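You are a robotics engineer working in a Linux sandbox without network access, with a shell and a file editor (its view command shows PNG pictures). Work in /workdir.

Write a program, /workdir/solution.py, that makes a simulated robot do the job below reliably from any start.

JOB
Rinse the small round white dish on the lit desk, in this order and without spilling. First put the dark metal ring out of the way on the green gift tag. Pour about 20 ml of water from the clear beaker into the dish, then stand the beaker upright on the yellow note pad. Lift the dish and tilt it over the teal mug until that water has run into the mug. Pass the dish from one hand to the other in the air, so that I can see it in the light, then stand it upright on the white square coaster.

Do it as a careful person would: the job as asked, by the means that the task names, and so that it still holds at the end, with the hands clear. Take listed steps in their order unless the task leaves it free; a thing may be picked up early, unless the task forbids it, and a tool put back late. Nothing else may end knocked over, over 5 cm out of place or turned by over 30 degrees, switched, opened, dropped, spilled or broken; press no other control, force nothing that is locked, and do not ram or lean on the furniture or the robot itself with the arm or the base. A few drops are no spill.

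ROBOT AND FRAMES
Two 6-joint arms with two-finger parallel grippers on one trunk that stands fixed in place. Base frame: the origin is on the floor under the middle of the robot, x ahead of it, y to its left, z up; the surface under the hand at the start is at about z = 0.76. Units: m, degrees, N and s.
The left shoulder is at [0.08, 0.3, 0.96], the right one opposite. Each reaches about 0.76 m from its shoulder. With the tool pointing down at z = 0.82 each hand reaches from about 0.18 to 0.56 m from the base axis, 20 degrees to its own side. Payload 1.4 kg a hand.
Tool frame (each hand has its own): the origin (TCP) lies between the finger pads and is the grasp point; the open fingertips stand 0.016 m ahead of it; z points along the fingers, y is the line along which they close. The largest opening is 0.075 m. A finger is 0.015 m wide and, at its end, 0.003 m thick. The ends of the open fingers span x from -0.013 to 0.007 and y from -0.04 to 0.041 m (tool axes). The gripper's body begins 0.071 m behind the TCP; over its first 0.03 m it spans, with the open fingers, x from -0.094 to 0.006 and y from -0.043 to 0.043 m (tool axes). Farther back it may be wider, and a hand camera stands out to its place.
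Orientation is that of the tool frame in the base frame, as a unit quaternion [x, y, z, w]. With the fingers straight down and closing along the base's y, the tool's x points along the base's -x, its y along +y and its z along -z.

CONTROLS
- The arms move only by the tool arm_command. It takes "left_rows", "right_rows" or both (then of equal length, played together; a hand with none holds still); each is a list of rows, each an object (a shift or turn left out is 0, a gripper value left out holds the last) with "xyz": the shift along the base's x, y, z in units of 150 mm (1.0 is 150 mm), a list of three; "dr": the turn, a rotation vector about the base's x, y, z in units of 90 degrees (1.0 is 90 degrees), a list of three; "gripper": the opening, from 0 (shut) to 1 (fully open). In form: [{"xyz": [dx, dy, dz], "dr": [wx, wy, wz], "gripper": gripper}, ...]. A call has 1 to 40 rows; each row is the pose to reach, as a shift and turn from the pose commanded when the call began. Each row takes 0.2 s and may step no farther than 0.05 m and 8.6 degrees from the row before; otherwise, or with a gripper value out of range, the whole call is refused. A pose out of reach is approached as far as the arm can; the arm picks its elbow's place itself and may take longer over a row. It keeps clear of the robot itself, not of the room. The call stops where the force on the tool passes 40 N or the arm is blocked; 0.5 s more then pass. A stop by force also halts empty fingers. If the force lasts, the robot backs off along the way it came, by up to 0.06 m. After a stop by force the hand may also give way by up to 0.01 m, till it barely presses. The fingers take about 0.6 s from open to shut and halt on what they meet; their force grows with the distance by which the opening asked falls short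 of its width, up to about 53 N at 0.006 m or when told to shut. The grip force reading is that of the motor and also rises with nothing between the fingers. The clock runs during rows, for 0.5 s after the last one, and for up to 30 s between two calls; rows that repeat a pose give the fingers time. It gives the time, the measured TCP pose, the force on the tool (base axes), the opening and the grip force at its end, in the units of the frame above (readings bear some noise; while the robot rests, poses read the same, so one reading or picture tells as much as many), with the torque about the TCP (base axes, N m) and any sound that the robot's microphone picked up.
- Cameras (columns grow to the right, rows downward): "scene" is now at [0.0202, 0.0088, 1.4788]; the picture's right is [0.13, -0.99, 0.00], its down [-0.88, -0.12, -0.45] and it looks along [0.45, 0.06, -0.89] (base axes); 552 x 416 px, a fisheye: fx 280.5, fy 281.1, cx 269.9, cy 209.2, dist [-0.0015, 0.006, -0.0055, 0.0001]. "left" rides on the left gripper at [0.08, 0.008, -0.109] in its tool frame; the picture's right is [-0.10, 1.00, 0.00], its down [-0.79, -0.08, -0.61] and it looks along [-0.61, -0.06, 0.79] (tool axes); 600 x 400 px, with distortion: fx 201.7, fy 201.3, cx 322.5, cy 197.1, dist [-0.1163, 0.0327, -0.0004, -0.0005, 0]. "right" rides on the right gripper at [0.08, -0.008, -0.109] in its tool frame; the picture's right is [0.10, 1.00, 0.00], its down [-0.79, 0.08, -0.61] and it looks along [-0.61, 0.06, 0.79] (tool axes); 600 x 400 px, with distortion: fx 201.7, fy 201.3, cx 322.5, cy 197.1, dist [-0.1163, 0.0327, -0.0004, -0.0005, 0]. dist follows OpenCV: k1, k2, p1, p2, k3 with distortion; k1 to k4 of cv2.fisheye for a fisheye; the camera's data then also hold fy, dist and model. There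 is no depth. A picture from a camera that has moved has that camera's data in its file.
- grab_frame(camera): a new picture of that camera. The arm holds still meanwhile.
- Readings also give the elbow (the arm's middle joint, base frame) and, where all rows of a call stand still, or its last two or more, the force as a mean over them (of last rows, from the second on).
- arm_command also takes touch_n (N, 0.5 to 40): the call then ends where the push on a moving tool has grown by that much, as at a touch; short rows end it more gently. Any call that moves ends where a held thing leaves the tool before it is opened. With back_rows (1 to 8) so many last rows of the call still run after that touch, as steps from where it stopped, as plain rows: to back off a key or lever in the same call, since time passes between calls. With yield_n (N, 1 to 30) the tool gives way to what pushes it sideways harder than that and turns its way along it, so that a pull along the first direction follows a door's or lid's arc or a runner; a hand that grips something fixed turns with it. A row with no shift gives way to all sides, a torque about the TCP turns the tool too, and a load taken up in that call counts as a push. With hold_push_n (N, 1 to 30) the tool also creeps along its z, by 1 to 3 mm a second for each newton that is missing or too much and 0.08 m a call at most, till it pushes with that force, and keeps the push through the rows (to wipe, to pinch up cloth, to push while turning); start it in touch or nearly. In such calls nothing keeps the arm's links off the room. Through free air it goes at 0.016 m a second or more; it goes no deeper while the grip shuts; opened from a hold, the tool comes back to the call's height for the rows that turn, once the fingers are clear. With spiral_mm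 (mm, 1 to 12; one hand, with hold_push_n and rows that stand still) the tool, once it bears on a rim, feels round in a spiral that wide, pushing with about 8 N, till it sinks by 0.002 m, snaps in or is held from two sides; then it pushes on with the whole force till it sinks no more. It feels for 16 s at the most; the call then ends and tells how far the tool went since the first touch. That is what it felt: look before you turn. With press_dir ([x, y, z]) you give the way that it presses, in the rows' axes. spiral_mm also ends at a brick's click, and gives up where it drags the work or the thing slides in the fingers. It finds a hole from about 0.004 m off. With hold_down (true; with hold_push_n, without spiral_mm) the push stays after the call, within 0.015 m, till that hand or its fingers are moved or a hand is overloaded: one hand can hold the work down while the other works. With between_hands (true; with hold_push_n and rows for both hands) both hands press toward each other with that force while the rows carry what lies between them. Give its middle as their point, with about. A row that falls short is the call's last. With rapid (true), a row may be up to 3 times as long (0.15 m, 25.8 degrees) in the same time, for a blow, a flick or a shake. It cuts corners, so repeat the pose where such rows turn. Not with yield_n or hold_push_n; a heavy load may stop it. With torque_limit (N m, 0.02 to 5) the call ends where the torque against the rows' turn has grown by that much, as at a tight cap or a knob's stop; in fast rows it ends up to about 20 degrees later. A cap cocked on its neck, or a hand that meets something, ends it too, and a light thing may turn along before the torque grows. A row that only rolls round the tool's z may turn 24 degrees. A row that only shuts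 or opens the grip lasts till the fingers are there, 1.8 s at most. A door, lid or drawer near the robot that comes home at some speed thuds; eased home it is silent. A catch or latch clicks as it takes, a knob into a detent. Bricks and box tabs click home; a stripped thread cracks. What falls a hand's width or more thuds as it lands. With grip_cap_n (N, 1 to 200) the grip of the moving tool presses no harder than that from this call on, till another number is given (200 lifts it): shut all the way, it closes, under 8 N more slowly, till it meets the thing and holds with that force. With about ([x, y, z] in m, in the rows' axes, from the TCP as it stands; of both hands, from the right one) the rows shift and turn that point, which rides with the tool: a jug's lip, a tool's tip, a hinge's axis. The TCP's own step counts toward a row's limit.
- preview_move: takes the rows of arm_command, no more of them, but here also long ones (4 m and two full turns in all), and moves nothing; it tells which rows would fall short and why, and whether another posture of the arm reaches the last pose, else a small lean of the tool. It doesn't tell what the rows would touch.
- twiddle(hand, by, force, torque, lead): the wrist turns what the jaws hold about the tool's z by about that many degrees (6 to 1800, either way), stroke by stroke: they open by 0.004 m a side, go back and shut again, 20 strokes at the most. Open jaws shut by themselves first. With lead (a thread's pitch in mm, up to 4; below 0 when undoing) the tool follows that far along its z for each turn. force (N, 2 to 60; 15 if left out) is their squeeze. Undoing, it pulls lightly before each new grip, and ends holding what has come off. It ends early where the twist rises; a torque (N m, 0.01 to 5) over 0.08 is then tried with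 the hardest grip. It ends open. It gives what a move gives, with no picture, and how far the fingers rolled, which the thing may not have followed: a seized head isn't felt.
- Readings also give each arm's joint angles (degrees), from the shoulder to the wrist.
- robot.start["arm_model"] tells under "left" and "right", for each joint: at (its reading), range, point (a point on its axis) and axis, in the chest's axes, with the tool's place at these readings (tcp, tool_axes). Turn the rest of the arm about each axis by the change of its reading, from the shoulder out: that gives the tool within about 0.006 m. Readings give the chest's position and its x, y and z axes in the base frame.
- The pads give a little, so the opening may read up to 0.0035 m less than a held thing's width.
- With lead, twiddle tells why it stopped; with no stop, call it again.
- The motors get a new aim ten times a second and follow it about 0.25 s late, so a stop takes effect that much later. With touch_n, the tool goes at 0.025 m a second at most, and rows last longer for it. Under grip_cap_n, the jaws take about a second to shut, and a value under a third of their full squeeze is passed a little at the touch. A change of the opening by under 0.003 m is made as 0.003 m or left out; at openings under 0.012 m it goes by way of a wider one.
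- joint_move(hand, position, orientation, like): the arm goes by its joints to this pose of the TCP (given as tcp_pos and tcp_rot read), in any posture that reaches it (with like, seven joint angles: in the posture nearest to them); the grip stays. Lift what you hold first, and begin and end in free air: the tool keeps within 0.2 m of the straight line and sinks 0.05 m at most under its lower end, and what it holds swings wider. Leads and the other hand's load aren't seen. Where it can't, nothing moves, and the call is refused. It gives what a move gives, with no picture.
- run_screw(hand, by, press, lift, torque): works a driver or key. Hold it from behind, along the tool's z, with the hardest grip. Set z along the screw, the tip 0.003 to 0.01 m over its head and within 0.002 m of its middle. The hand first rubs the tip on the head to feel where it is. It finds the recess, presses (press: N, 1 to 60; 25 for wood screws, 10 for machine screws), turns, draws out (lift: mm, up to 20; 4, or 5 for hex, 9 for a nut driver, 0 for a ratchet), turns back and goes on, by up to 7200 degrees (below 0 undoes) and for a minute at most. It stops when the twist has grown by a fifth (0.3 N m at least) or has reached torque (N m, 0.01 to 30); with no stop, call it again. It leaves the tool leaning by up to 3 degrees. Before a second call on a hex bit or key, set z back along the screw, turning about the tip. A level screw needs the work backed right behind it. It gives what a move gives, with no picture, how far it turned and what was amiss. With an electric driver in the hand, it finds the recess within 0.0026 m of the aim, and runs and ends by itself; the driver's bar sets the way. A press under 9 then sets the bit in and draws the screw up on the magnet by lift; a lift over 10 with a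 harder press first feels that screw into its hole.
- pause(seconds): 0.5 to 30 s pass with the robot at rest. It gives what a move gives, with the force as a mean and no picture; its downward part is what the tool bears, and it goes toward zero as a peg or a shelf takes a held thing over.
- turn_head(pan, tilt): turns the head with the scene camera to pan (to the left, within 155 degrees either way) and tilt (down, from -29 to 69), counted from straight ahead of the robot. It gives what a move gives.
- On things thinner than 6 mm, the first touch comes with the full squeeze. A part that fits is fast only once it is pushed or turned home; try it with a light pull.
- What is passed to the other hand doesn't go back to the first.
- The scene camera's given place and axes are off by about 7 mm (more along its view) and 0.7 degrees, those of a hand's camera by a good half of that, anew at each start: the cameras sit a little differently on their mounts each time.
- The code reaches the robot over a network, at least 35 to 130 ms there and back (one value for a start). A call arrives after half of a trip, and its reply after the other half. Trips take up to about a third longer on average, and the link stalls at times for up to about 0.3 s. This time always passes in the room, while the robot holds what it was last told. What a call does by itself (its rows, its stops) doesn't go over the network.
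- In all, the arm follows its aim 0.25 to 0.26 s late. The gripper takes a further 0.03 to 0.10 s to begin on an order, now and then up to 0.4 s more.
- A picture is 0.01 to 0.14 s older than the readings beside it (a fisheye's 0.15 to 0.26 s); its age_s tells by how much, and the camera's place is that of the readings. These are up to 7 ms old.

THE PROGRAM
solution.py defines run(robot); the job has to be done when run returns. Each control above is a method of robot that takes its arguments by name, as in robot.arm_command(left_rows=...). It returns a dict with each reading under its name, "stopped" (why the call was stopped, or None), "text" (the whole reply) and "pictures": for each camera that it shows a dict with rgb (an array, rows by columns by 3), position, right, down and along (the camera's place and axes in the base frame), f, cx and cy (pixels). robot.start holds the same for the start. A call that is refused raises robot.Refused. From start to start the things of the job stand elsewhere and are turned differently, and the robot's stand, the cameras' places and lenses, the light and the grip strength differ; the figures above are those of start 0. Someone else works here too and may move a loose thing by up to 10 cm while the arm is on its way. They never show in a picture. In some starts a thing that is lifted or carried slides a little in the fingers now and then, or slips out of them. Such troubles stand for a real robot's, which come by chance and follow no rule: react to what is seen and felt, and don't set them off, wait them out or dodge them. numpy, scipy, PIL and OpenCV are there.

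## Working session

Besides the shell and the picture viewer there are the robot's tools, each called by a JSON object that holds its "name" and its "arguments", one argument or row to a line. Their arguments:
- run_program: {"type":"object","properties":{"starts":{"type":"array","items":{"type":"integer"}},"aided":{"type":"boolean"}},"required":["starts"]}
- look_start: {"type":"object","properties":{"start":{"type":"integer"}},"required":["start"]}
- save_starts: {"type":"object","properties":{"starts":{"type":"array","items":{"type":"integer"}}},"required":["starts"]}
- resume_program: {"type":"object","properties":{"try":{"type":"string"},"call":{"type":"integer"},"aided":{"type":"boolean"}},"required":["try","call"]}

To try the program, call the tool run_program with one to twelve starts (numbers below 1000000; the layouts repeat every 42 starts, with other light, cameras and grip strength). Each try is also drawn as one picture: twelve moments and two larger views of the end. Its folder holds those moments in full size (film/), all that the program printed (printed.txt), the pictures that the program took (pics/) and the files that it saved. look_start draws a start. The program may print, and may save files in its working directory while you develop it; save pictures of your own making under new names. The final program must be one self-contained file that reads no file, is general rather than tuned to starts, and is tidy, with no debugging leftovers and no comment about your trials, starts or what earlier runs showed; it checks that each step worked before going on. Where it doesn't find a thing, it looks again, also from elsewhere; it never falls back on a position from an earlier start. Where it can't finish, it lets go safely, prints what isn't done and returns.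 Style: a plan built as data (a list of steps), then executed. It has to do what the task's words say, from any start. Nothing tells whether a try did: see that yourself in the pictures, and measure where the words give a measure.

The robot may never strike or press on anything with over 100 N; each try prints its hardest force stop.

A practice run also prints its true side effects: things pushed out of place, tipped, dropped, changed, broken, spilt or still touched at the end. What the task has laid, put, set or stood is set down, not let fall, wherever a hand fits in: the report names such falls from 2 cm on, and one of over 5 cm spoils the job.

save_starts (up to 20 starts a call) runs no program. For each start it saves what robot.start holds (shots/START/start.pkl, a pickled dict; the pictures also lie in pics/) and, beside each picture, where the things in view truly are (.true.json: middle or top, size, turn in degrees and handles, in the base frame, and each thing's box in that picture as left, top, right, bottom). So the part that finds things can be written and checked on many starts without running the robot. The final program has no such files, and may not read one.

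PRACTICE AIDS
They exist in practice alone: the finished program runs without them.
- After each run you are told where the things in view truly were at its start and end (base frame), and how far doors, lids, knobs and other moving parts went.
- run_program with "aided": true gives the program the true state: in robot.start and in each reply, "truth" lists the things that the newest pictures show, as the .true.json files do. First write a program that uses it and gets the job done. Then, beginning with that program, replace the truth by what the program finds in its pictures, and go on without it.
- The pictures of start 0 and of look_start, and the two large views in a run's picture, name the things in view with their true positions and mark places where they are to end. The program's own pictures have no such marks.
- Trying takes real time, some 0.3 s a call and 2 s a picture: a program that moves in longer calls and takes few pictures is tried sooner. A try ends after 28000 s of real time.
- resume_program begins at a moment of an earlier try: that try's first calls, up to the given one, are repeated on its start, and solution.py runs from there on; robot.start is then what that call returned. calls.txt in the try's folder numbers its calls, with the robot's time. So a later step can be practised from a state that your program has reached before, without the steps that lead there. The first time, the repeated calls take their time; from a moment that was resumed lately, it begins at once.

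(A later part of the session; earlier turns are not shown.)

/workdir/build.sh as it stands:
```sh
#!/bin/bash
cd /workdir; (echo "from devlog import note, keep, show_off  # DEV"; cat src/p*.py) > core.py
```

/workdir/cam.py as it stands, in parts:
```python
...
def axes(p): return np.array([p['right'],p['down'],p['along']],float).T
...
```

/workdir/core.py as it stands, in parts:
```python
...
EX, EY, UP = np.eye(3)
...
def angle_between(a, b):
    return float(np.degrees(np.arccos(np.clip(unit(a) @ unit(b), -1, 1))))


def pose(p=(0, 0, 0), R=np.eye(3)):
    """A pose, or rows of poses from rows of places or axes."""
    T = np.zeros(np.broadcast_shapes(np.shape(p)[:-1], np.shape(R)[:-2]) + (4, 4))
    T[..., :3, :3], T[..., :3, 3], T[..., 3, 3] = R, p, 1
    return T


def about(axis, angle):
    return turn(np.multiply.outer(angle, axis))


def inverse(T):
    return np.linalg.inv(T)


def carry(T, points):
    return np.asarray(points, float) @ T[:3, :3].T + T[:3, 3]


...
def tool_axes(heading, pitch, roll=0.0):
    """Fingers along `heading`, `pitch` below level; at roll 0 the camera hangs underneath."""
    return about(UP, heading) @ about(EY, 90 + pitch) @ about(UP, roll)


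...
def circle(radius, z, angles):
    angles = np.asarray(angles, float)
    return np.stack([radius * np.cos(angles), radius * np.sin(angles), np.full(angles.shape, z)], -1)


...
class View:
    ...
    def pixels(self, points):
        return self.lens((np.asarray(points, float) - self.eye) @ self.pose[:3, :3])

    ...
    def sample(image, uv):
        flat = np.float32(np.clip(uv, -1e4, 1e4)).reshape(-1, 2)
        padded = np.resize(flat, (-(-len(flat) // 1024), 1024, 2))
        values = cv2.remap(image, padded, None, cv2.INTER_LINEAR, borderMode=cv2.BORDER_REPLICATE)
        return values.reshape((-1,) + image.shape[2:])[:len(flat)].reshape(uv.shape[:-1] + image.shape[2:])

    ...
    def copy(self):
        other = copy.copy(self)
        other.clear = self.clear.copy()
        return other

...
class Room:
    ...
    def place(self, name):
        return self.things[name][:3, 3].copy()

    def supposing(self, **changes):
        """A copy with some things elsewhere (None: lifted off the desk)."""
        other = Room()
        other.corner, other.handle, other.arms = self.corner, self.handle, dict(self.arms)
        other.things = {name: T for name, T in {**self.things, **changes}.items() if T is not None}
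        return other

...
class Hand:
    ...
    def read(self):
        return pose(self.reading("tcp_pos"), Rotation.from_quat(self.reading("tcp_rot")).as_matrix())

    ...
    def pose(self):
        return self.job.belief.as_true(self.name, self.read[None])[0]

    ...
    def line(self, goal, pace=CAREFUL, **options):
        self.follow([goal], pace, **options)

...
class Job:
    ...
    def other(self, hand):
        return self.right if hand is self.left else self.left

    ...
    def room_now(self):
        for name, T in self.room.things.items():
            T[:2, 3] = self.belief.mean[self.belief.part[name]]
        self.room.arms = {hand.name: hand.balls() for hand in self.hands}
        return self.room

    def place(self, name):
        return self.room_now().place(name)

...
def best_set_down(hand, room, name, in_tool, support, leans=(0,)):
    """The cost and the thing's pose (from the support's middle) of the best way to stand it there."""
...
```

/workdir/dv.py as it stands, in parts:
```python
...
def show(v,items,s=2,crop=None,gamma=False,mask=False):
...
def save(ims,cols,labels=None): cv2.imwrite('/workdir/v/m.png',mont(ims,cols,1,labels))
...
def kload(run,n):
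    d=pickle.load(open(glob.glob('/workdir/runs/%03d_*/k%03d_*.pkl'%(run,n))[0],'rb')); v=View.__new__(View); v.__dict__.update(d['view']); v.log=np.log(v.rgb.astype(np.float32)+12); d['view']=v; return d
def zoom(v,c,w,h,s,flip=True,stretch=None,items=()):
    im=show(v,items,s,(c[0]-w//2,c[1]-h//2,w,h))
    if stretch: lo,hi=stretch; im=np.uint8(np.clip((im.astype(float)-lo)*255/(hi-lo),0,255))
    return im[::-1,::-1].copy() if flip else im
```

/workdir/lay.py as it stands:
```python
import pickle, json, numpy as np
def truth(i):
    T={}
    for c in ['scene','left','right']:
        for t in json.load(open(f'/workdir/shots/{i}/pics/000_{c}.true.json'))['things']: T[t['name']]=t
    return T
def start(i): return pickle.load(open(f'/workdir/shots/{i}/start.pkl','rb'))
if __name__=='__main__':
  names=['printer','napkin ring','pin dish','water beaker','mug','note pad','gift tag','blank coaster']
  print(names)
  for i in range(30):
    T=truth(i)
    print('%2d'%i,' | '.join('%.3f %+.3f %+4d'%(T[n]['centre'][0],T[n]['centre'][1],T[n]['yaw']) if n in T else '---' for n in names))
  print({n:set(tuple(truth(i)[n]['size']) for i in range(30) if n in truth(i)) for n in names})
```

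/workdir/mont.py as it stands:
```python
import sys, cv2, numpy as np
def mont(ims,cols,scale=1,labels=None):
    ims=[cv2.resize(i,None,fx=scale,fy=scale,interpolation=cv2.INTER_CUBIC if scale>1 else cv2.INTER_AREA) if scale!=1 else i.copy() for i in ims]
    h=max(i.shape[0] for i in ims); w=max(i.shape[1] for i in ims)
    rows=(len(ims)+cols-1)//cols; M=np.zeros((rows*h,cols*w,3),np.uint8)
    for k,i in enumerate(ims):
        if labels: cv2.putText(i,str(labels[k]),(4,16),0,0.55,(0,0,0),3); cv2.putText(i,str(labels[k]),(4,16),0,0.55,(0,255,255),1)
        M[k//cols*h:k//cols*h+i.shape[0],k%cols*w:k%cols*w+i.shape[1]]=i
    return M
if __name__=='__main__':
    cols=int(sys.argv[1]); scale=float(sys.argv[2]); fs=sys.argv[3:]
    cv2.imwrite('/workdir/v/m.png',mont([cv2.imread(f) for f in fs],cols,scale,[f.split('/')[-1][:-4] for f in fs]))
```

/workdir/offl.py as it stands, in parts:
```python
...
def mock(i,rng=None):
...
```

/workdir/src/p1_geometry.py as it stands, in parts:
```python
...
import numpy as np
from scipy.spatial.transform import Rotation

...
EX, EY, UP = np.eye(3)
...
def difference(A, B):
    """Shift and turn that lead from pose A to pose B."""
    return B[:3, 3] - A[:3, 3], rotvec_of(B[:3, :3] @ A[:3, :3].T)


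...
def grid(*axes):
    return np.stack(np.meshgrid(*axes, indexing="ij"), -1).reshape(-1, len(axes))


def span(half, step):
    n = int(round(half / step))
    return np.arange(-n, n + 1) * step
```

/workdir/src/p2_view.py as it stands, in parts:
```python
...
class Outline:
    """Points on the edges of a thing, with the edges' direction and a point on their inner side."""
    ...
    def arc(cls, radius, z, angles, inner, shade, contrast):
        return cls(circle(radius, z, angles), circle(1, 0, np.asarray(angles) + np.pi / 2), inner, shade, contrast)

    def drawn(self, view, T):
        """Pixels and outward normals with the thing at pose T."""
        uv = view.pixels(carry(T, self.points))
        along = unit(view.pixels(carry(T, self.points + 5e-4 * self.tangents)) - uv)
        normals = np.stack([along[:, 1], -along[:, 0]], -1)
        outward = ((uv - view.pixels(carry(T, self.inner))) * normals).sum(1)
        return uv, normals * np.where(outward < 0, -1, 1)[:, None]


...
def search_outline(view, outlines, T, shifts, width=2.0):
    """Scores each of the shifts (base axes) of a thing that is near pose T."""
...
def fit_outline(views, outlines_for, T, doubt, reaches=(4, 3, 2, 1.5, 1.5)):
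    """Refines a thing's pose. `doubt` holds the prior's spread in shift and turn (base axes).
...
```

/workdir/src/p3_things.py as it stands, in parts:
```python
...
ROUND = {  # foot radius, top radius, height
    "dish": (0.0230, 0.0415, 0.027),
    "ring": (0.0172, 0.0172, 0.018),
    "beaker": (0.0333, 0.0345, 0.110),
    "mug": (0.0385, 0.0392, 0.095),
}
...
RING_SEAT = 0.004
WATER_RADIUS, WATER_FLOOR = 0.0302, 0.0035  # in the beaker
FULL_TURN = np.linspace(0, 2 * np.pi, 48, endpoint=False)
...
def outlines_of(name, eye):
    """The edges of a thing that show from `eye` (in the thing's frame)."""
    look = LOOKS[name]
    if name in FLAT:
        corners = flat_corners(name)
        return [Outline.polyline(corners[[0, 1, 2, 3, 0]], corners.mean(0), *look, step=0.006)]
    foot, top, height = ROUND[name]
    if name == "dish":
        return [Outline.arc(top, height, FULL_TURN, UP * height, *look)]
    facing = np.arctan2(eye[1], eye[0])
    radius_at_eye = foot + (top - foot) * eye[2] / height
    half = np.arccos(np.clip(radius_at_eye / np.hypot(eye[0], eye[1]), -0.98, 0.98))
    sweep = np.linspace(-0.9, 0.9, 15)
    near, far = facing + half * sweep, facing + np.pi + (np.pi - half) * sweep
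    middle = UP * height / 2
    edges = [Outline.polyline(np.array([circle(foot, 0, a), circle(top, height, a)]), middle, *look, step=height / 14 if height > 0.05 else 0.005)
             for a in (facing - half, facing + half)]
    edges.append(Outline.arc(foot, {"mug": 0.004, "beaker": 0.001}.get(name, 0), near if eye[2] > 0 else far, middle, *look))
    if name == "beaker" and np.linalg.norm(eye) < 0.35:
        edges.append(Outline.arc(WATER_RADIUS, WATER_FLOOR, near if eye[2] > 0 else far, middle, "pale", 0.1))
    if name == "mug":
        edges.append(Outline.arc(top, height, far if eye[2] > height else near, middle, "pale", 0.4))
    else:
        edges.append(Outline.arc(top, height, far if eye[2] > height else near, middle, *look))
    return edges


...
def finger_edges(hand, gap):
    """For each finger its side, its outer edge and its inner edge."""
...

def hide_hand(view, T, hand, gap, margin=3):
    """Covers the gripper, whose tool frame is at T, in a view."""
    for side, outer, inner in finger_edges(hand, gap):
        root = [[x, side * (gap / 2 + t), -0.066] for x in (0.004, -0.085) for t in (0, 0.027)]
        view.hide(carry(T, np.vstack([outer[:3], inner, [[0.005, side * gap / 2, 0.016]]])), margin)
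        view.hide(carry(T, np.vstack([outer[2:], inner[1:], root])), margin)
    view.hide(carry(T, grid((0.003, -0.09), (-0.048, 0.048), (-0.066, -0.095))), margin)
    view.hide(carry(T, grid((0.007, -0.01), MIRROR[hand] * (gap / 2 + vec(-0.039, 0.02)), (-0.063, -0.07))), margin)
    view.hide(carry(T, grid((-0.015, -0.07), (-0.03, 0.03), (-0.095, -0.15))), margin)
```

View /workdir/v/m.png

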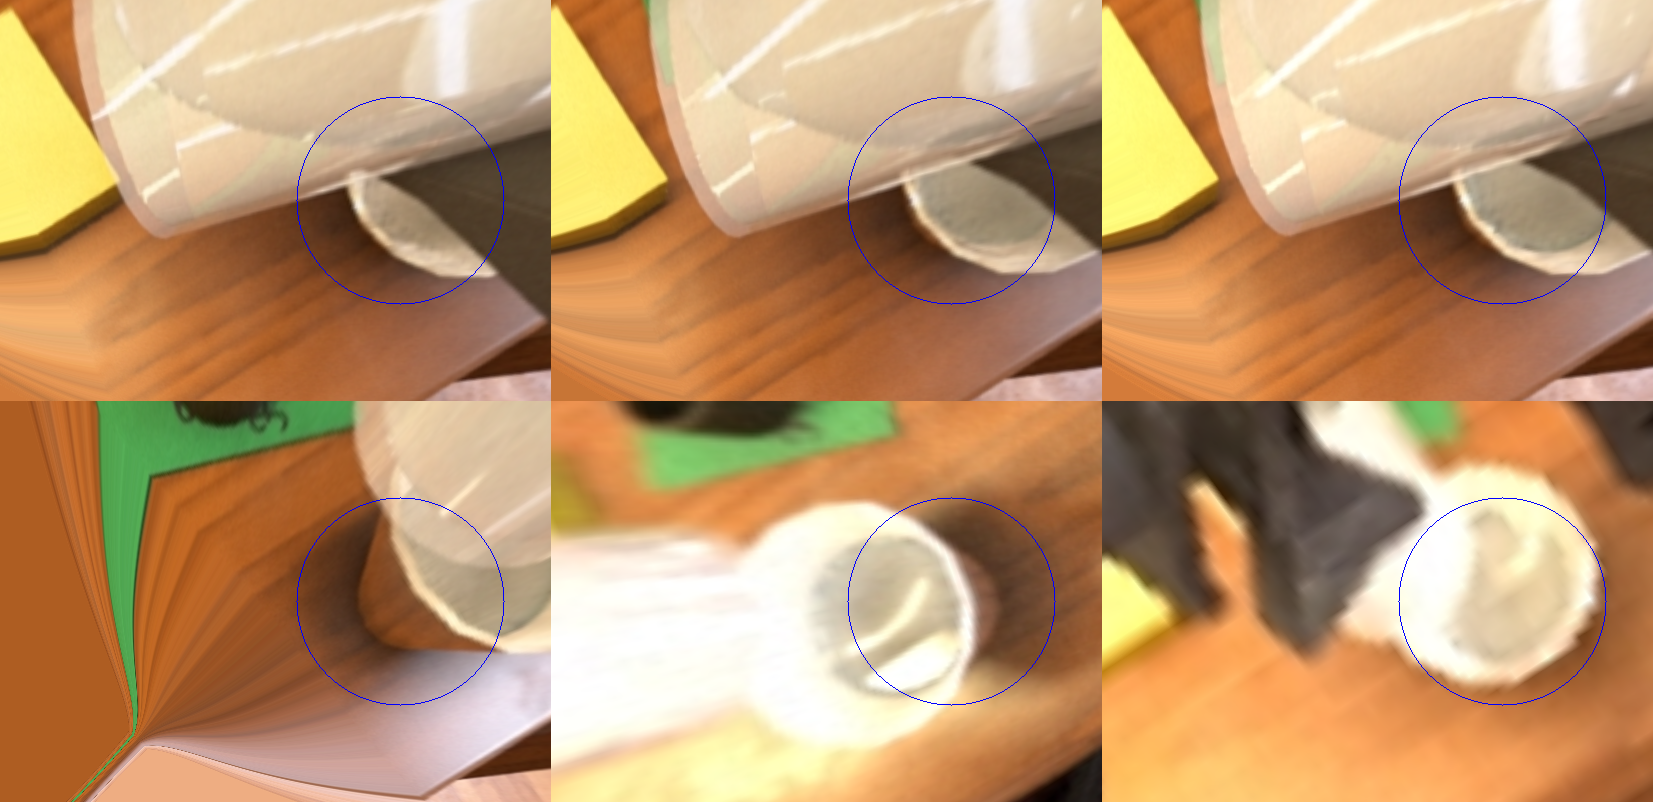

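```bash
cd /workdir; cat > t13.py <<'E'
from dv import *
import sys
run=int(sys.argv[1]); ims=[]
for n in sys.argv[2:]:
    d=kload(run,int(n)); h=d['hand']; it=[(h['load'][0],h['pose']@h['load'][1])] if h and h['load'] else []
    ims.append(show(d['view'],it,1.5)[::-1,::-1].copy())
save(ims,2)
E
python3 t13.py 9 1 12 4 10
```

```text
(no output)
```

View /workdir/v/m.png

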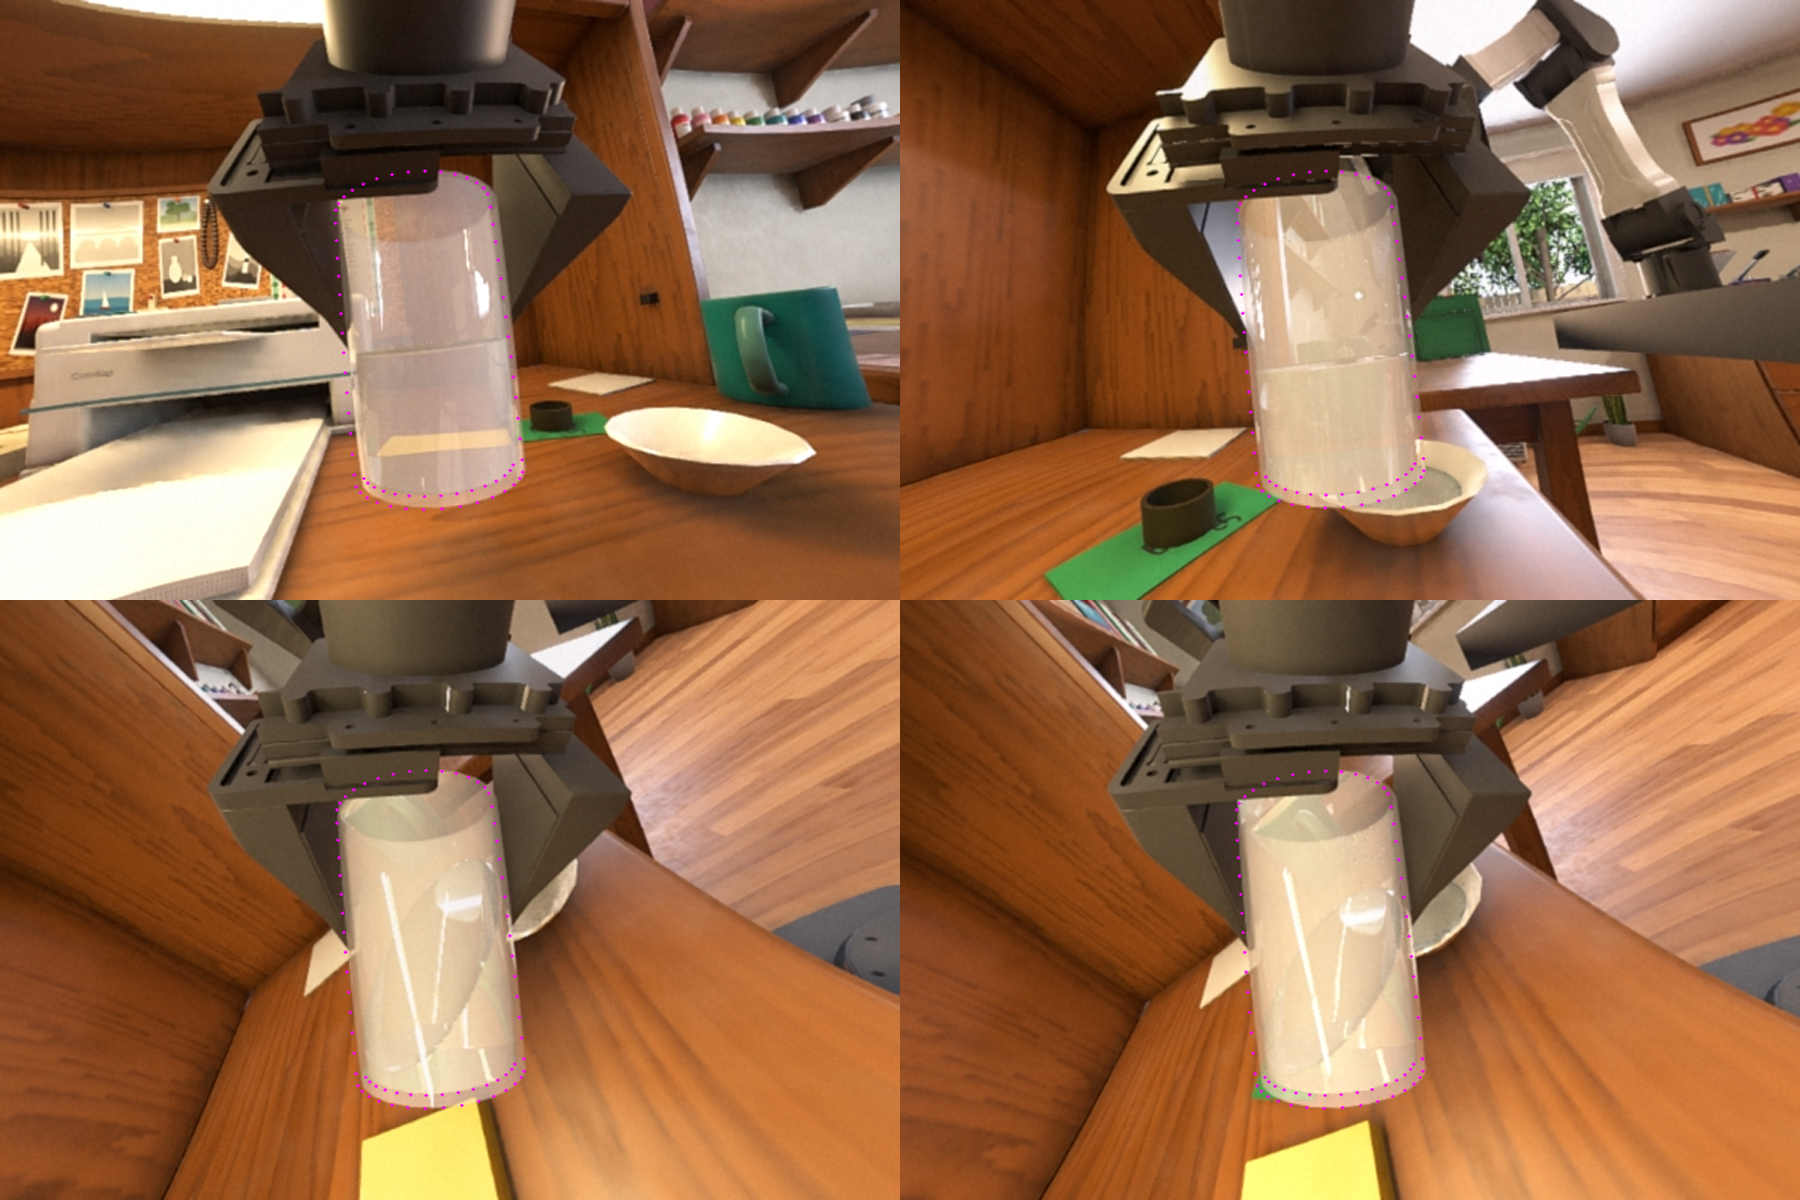

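```bash
cd /workdir; cat > t14.py <<'E'
from offl import *
WALL_SLOPE=55.6
def dish_grip(slant, flip):
    _, top, height = ROUND["dish"]
    R = tool_axes(0, WALL_SLOPE, 90 * flip) @ about(EY, slant)
    pinch = vec(0.0012 - top, 0, height) + 0.001 * tool_axes(0, WALL_SLOPE)[:, 2]
    return pose(pinch - R @ vec(-0.003, 0, 0), R)
if __name__=='__main__':
  for i in range(30):
    job=mock(i); room=job.room_now(); room.arms={}
    out='%2d coaster %s rel %s mug %s '%(i,job.place('coaster')[:2].round(2),(job.place('coaster')-room.corner)[:2].round(2),(job.place('mug')-room.corner)[:2].round(2))
    r2=room.supposing(dish=None,ring=pose(job.place('tag')),beaker=pose(job.place('pad')+.012*UP))
    for h in job.hands:
        res=[]
        for flip in (1,-1):
            for slant in (-45,-30,-15,0,15,30,45):
                c,th=best_set_down(h,r2,'dish',inverse(dish_grip(slant,flip)),'coaster',(0,))
                res.append((c,flip,slant,np.hypot(*th[:2,3])*1000))
        res.sort(); out+='| %s '%h.name[0]+' '.join('%.1f(%d,%d,%.0f)'%r for r in res[:3])
    print(out,flush=True)
E
python3 t14.py
```

```text
 0 coaster [ 0.68 -0.01] rel [0.28 0.18] mug [0.07 0.07] | l 0.2(1,-45,0) 0.2(-1,-30,0) 0.3(1,0,0)| r 0.2(-1,-30,0) 0.3(1,0,0) 0.3(-1,-45,0)
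 1 coaster [ 0.59 -0.01] rel [0.19 0.19] mug [0.04 0.09] | l 0.9(1,-30,0) 1.0(1,-45,0) 1.2(1,-15,0)| r 0.8(-1,0,0) 1.2(-1,15,0) 1.4(-1,-15,11)
 2 coaster [ 0.68 -0.1 ] rel [0.28 0.1 ] mug [0.13 0.04] | l 1.6(1,-45,11) 2.0(-1,-45,15) 3.4(-1,15,24)| r 1.8(-1,0,11) 2.4(-1,15,11) 2.5(-1,30,11)
 3 coaster [ 0.66 -0.02] rel [0.31 0.23] mug [0.07 0.03] | l 1.0(1,0,0) 1.4(1,15,11) 1.5(1,-15,11)| r 0.1(1,-15,0) 0.1(1,0,0) 0.1(1,-30,0)
 4 coaster [ 0.66 -0.04] rel [0.27 0.16] mug [0.06 0.06] | l 0.2(1,-45,0) 0.6(1,15,0) 0.8(-1,0,0)| r 0.1(-1,-30,0) 0.2(-1,-45,0) 0.2(-1,-15,0)
 5 coaster [ 0.61 -0.06] rel [0.26 0.14] mug [0.15 0.05] | l 2.0(1,0,15) 2.1(1,15,0) 2.6(1,30,11)| r 1.2(-1,0,0) 2.2(-1,15,11) 2.6(-1,30,0)
 6 coaster [ 0.67 -0.14] rel [0.28 0.16] mug [0.14 0.03] | l 2.8(-1,-45,22) 4.9(1,30,22) 5.0(1,-45,24)| r 0.2(-1,-30,0) 0.2(-1,-45,0) 0.4(-1,15,0)
 7 coaster [ 0.62 -0.1 ] rel [0.27 0.09] mug [0.1  0.06] | l 1.1(-1,15,0) 1.5(1,-15,11) 1.5(1,0,11)| r 1.2(-1,0,11) 1.3(-1,-15,0) 1.5(-1,15,11)
 8 coaster [ 0.61 -0.09] rel [0.27 0.16] mug [0.09 0.08] | l 0.1(1,0,0) 0.1(-1,-30,0) 0.1(-1,-15,0)| r 0.3(-1,0,0) 0.5(-1,-15,0) 0.7(-1,15,0)
 9 coaster [ 0.59 -0.09] rel [0.24 0.16] mug [0.11 0.06] | l 0.1(1,0,0) 0.3(1,-15,0) 0.4(1,15,0)| r 0.7(-1,15,0) 0.9(-1,0,0) 1.6(-1,30,0)
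10 coaster [ 0.64 -0.11] rel [0.24 0.14] mug [0.05 0.07] | l 0.9(-1,15,0) 1.5(-1,-45,15) 1.6(1,15,11)| r 0.6(-1,0,0) 0.7(-1,-15,0) 1.1(-1,-30,11)
11 coaster [0.6  0.05] rel [0.2  0.25] mug [0.09 0.06] | l 0.1(1,-30,0) 0.2(1,-45,0) 0.2(1,-15,0)| r 0.1(1,-15,0) 0.1(-1,0,0) 0.1(1,0,0)
12 coaster [ 0.58 -0.17] rel [0.24 0.13] mug [0.05 0.03] | l 0.2(-1,-30,0) 0.3(1,15,0) 0.3(1,-30,0)| r 0.1(-1,-15,0) 0.1(-1,0,0) 0.3(-1,-30,0)
13 coaster [ 0.62 -0.06] rel [0.28 0.14] mug [0.14 0.04] | l 0.1(-1,-15,0) 0.1(-1,-30,0) 0.1(-1,0,0)| r 0.7(-1,-45,0) 1.0(-1,15,0) 1.4(-1,0,0)
14 coaster [ 0.71 -0.12] rel [0.31 0.18] mug [0.05 0.08] | l inf(-1,-45,30) inf(-1,-30,30) inf(-1,-15,30)| r 0.6(-1,15,0) 0.7(1,15,0) 0.7(-1,-45,11)
15 coaster [ 0.6  -0.07] rel [0.2  0.18] mug [0.02 0.1 ] | l 0.4(-1,15,0) 0.6(1,15,0) 0.8(-1,-30,11)| r 0.2(1,-15,0) 0.2(-1,-15,0) 0.2(1,0,0)
16 coaster [ 0.58 -0.09] rel [0.23 0.11] mug [0.04 0.12] | l 0.1(-1,-30,0) 0.3(-1,15,0) 0.3(-1,-15,0)| r 0.7(-1,-15,0) 0.7(-1,0,0) 1.3(-1,15,0)
17 coaster [ 0.62 -0.19] rel [0.23 0.11] mug [0.06 0.04] | l 2.2(1,-45,15) 2.4(-1,-45,15) 4.2(1,30,22)| r 0.4(-1,0,0) 0.5(-1,15,0) 0.7(-1,-45,0)
18 coaster [ 0.62 -0.14] rel [0.23 0.11] mug [0.1  0.03] | l 0.6(-1,-45,0) 1.0(-1,15,11) 1.2(-1,-30,15)| r 1.2(-1,15,0) 1.2(-1,-45,0) 1.4(-1,0,0)
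19 coaster [0.71 0.  ] rel [0.31 0.25] mug [0.06 0.06] | l 2.9(-1,-45,11) 3.7(1,15,15) 5.4(-1,-30,24)| r 0.6(-1,-45,0) 0.9(1,-45,0) 0.9(1,-30,11)
20 coaster [ 0.61 -0.11] rel [0.22 0.09] mug [0.1  0.09] | l 1.3(-1,-45,11) 1.9(-1,30,11) 2.3(-1,15,15)| r 5.9(1,0,24) 6.4(1,15,15) 6.4(-1,-45,24)
21 coaster [ 0.63 -0.01] rel [0.23 0.19] mug [0.1  0.09] | l 1.0(1,15,11) 1.1(-1,15,0) 1.3(1,0,11)| r 0.4(-1,15,0) 0.5(-1,0,0) 1.2(-1,-15,0)
22 coaster [ 0.62 -0.07] rel [0.23 0.18] mug [0.09 0.08] | l 0.1(1,0,0) 0.1(-1,-15,0) 0.1(-1,-30,0)| r 0.5(-1,15,0) 0.6(-1,0,0) 1.0(-1,-45,0)
23 coaster [ 0.67 -0.04] rel [0.32 0.16] mug [0.07 0.03] | l 0.3(1,15,0) 0.4(-1,-30,0) 0.4(1,0,0)| r 0.2(-1,-45,0) 0.3(-1,-30,0) 1.5(-1,30,0)
24 coaster [ 0.63 -0.14] rel [0.28 0.11] mug [0.03 0.04] | l 1.8(1,15,11) 2.0(1,30,11) 2.9(-1,-45,11)| r 0.2(-1,-45,0) 0.3(-1,-30,0) 0.7(-1,-15,0)
25 coaster [ 0.63 -0.02] rel [0.28 0.18] mug [0.11 0.09] | l 0.9(1,15,11) 1.1(1,0,11) 1.3(1,30,0)| r 1.0(-1,15,0) 1.1(-1,0,0) 1.4(-1,30,0)
26 coaster [ 0.67 -0.1 ] rel [0.28 0.15] mug [0.09 0.07] | l 0.8(1,-45,0) 0.9(-1,-45,0) 1.8(1,15,15)| r 0.6(-1,0,0) 0.6(-1,15,0) 1.0(-1,-45,11)
27 coaster [ 0.66 -0.03] rel [0.31 0.22] mug [0.18 0.1 ] | l 1.1(1,15,0) 1.1(1,0,11) 1.9(1,-15,15)| r 0.4(-1,0,0) 1.1(-1,15,0) 1.2(-1,-15,11)
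28 coaster [ 0.61 -0.09] rel [0.26 0.16] mug [0.15 0.07] | l 0.1(-1,-15,0) 0.1(-1,-30,0) 0.1(-1,0,0)| r 0.7(-1,15,0) 0.9(-1,-45,0) 1.1(-1,0,0)
29 coaster [ 0.74 -0.08] rel [0.29 0.17] mug [0.1  0.04] | l inf(-1,-45,30) inf(-1,-30,30) inf(-1,-15,30)| r 1.1(1,-45,0) 1.9(-1,30,0) 2.5(1,-30,15)
```

```bash
cd /workdir; cat > t15.py <<'E'
from dv import *
import sys
def unwrap(v,T,levels):
    eye=carry(inverse(T),v.eye); a=np.arctan2(eye[1],eye[0])+np.radians(np.arange(-180,180,1.5)); up=T[2,:3]
    ring=circle(.031,0,a); ring[:,2]=-(ring@up)/up[2]
    P=carry(T,ring[None]+levels[:,None,None]*UP)
    return v.sample(v.rgb,v.pixels(P))
if __name__=='__main__':
    ims=[];lab=[]; levels=np.arange(.085,.02,-.00025)
    for s in sys.argv[1:]:
        run,n=map(int,s.split(':')); d=kload(run,n); h=d['hand']; T=h['pose']@h['load'][1]
        im=unwrap(d['view'],T,levels)[:,:,::-1].astype(np.float32); m=np.median(im); im=np.uint8(np.clip((im-m)*2.5+128,0,255))
        im=cv2.resize(im,None,fx=1.8,fy=1.8)
        for z in range(20,85,10): y=int((.085-z/1000)/.00025*1.8); cv2.line(im,(0,y),(8,y),(0,0,255),1); cv2.putText(im,str(z),(10,y+4),0,.4,(0,0,255))
        ims.append(im); lab.append(s+' %.0f'%angle_between(T[:3,2],UP))
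    save(ims,4,lab)
E
ls runs/007_start2/*.pkl | xargs -n1 basename | tr '\n' ' '; python3 t15.py 9:1 9:4 9:6 9:10 9:12 8:1 8:4 8:25
```

```text
k001_held.pkl k002_left_dish.pkl k003_right_dish.pkl k004_pour.pkl k005_watch.pkl k006_pour.pkl k007_watch.pkl k008_pour.pkl k009_watch.pkl k010_pour.pkl k011_watch.pkl k012_pour.pkl k013_watch.pkl k014_pour.pkl k015_watch.pkl k016_pour.pkl k017_watch.pkl k018_pour.pkl k019_watch.pkl k020_pour.pkl k021_watch.pkl k022_pour.pkl k023_watch.pkl k024_watch.pkl k025_held.pkl k026_scene.pkl k027_left_pad.pkl k028_left_pad.pkl k029_held.pkl k030_held.pkl k031_left_beaker.pkl state_exp.pkl state_set_down_beaker_pad.pkl 
```

View /workdir/v/m.png

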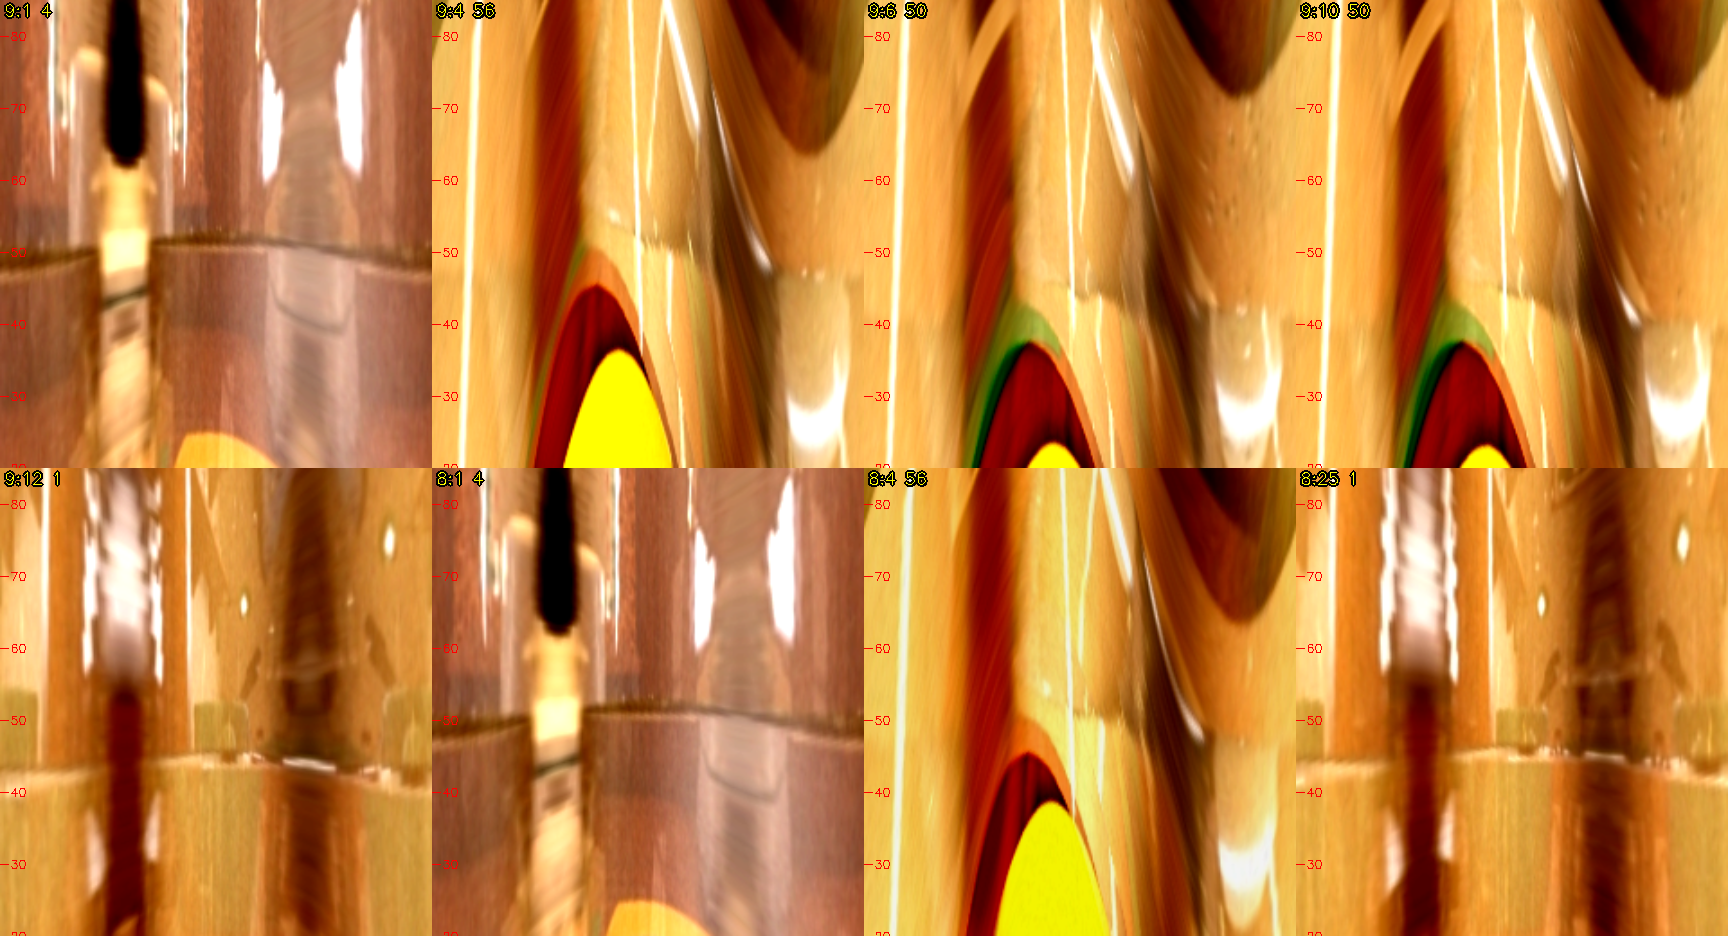

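```bash
cd /workdir; python3 - <<'E'
import re
def sub(f,a,b):
    s=open(f).read(); assert s.count(a)==1,(f,a,s.count(a)); open(f,'w').write(s.replace(a,b))
sub('src/p2_view.py','''    def drawn(self, view, T):''','''    def carried(self, T):
        return Outline(carry(T, self.points), self.tangents @ T[:3, :3].T, carry(T, self.inner), self.shade, self.contrast)

    def drawn(self, view, T):''')
sub('src/p3_things.py','''def hide_hand(view, T, hand, gap, margin=3):
    """Covers the gripper, whose tool frame is at T, in a view."""
    for side, outer, inner in finger_edges(hand, gap):''','''def hide_hand(view, T, hand, gap, fingers=True, margin=3):
    """Covers the gripper, whose tool frame is at T, in a view."""
    for side, outer, inner in finger_edges(hand, gap) if fingers else ():''')
open('src/p5_find.py','a').write('''

def find_in_hand(view, name, in_tool):
    """Finds a held thing, which may have slid or swung between the pads. The view is posed in tool axes."""
    def outlines(eye):
        return [o.carried(in_tool) for o in outlines_of(name, carry(inverse(in_tool), eye))]

    shifts = grid(span(0.014, 0.002), [0], span(0.014, 0.002))
    swings = span(24, 3)
    scores = np.array([search_outline(view, outlines(view.eye), pose(R=about(EY, s)), shifts, 1.5) for s in swings])
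    scores -= 0.004 * np.abs(swings)[:, None] + 6 * np.linalg.norm(shifts, axis=1)
    i, k = np.unravel_index(scores.argmax(), scores.shape)
    fits = [fit_outline([view], outlines, T, (0.003, 0.0008, 0.003, 0.8, 3, 0.8), (3, 2, 1.5, 1.5))[:2]
            for T in (pose(), pose(shifts[k], about(EY, swings[i])))]
    moved, score = fits[int(fits[1][1] > fits[0][1] + 0.05)]
    return moved @ in_tool, score


# ----------------------------------------------------------------------------
# Water
# ----------------------------------------------------------------------------

LEVELS = np.arange(0.02, 0.095, 0.00025)
POOL_RADII = np.arange(0.0225, 0.036, 0.00025)


def waterline(view, beaker):
    """For each of LEVELS: how clearly a level line shows there on the near wall of the beaker."""
    eye, up = carry(inverse(beaker), view.eye), beaker[2, :3]
    line = circle(WATER_RADIUS, 0, np.arctan2(eye[1], eye[0]) + np.linspace(-0.9, 0.9, 48))
    line[:, 2] = -(line @ up) / up[2]
    wall = view.sample(view.log, view.pixels(carry(beaker, line + LEVELS[:, None, None] * UP)))
    steps = np.gradient(wall.reshape(len(LEVELS), 8, 6, 3).mean(2), axis=0)
    strength = gaussian_filter1d(np.linalg.norm(steps, axis=-1), 2.5, axis=0)
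    return np.log(1 + strength / 0.008).mean(1)


def level_of(waterlines):
    """The level that the pictures agree on, and how far it stands out from any other."""
    score = np.mean(waterlines, 0)
    away = np.abs(LEVELS - LEVELS[score.argmax()])
    weights = np.maximum(score - 0.5 * (score.max() + np.median(score)), 0) * (away < 0.002)
    return float(weights @ LEVELS / weights.sum()), float(score.max() - score[away > 0.003].max())


def brim_tilt(level):
    """The tilt at which water of this level reaches the beaker's lip."""
    height = ROUND["beaker"][2]
    across = np.linspace(-1, 1, 101)
    widths = np.sqrt(1 - across ** 2)
    tilts = np.arange(85, 10, -0.25)
    depths = height - WATER_FLOOR - np.outer(np.tan(np.radians(tilts)), WATER_RADIUS * (1 - across))
    return float(np.interp(level - WATER_FLOOR, np.maximum(depths, 0) @ widths / widths.sum(), tilts))
''')
sub('src/p1_geometry.py','from scipy.spatial','from scipy.ndimage import gaussian_filter1d\nfrom scipy.spatial')
sub('src/p3_things.py','WATER_RADIUS, WATER_FLOOR = 0.0302, 0.0035  # in the beaker','WATER_RADIUS, WATER_FLOOR = 0.031, 0.0035  # in the beaker')
sub('src/p3_things.py','Outline.arc(WATER_RADIUS, WATER_FLOOR,','Outline.arc(WATER_RADIUS - 0.0008, WATER_FLOOR,')
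E
./build.sh; cat > t16.py <<'E'
from dv import *
import sys
from t15 import unwrap
ims=[];lab=[]
for s in sys.argv[1:]:
    run,n=map(int,s.split(':')); d=kload(run,n); h=d['hand']; name,it=h['load']; v=d['view'].copy(); v.pose=h['mount']; v.clear[3:-3,3:-3]=1
    hide_hand(v,pose(),h['name'],h['gap'],fingers=name!='beaker')
    f,sc=find_in_hand(v,name,it); a,b=difference(it,f); g=inverse(f)
    out=s+' %s score %.2f'%(name,sc),(a*1000).round(1),b.round(1),'tcp in thing',(g[:3,3]*1000).round(1),'pitch %.1f'%np.degrees(np.arcsin(-g[2,2]))
    if name=='beaker': 
        w=waterline(d['view'],h['pose']@f); l,m=level_of([w]); out+=('level %.1f margin %.2f brim %.1f'%(l*1000,m,brim_tilt(l)),)
    print(*out)
    ims.append(zoom(v,(320,190),220,280,2,items=[(name,it,(255,255,0)),(name,f)])); lab.append(s)
save(ims,4,lab)
E
ls runs/006_start2/*held.pkl; python3 t16.py 9:1 9:4 9:10 9:12 8:25 7:29 7:30 7:25
```

```text
runs/006_start2/k013_held.pkl
runs/006_start2/k016_held.pkl
runs/006_start2/k017_held.pkl
runs/006_start2/k022_held.pkl
9:1 beaker score 0.85 [-2.1 -1.7 -0.6] [ 0.  -2.8 -0.1] tcp in thing [ 4.5 -0.9 62.9] pitch 30.9 level 49.3 margin 0.63 brim 63.1
9:4 beaker score 0.79 [-2.3 -1.6 -0. ] [ 0.  -2.9 -0.2] tcp in thing [ 4.1 -1.  63. ] pitch 31.1 level 31.7 margin 0.29 brim 71.0
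9:10 beaker score 0.64 [-1.9 -1.6 -0.1] [ 0.  -2.2 -0.2] tcp in thing [ 3.6 -1.  63.3] pitch 30.4 level 20.6 margin 0.18 brim 76.6
9:12 beaker score 0.51 [-3.  -1.6  0.6] [ 0.1 -4.9 -0.3] tcp in thing [ 5.3 -1.4 62.5] pitch 33.1 level 42.5 margin 0.76 brim 66.1
8:25 beaker score 0.35 [-2.4 -1.1  5. ] [ 0.3 -2.6 -0.5] tcp in thing [-0.7 -1.5 65.4] pitch 30.8 level 45.7 margin 0.85 brim 64.7
7:29 beaker score 0.88 [-3.3 -0.8  5.2] [-0.1 -3.4 -0.1] tcp in thing [ 5.5 -1.2 62.8] pitch 31.6 level 25.6 margin 0.52 brim 74.0
7:30 beaker score 0.85 [-3.3 -0.8  5. ] [-0.1 -3.2 -0.1] tcp in thing [ 5.5 -1.2 62.7] pitch 31.4 level 25.9 margin 0.52 brim 73.9
7:25 beaker score 0.50 [-3.1 -0.8  6.1] [-0.1 -4.4 -0. ] tcp in thing [ 5.9 -1.1 63.3] pitch 32.6 level 26.4 margin 0.40 brim 73.6
```

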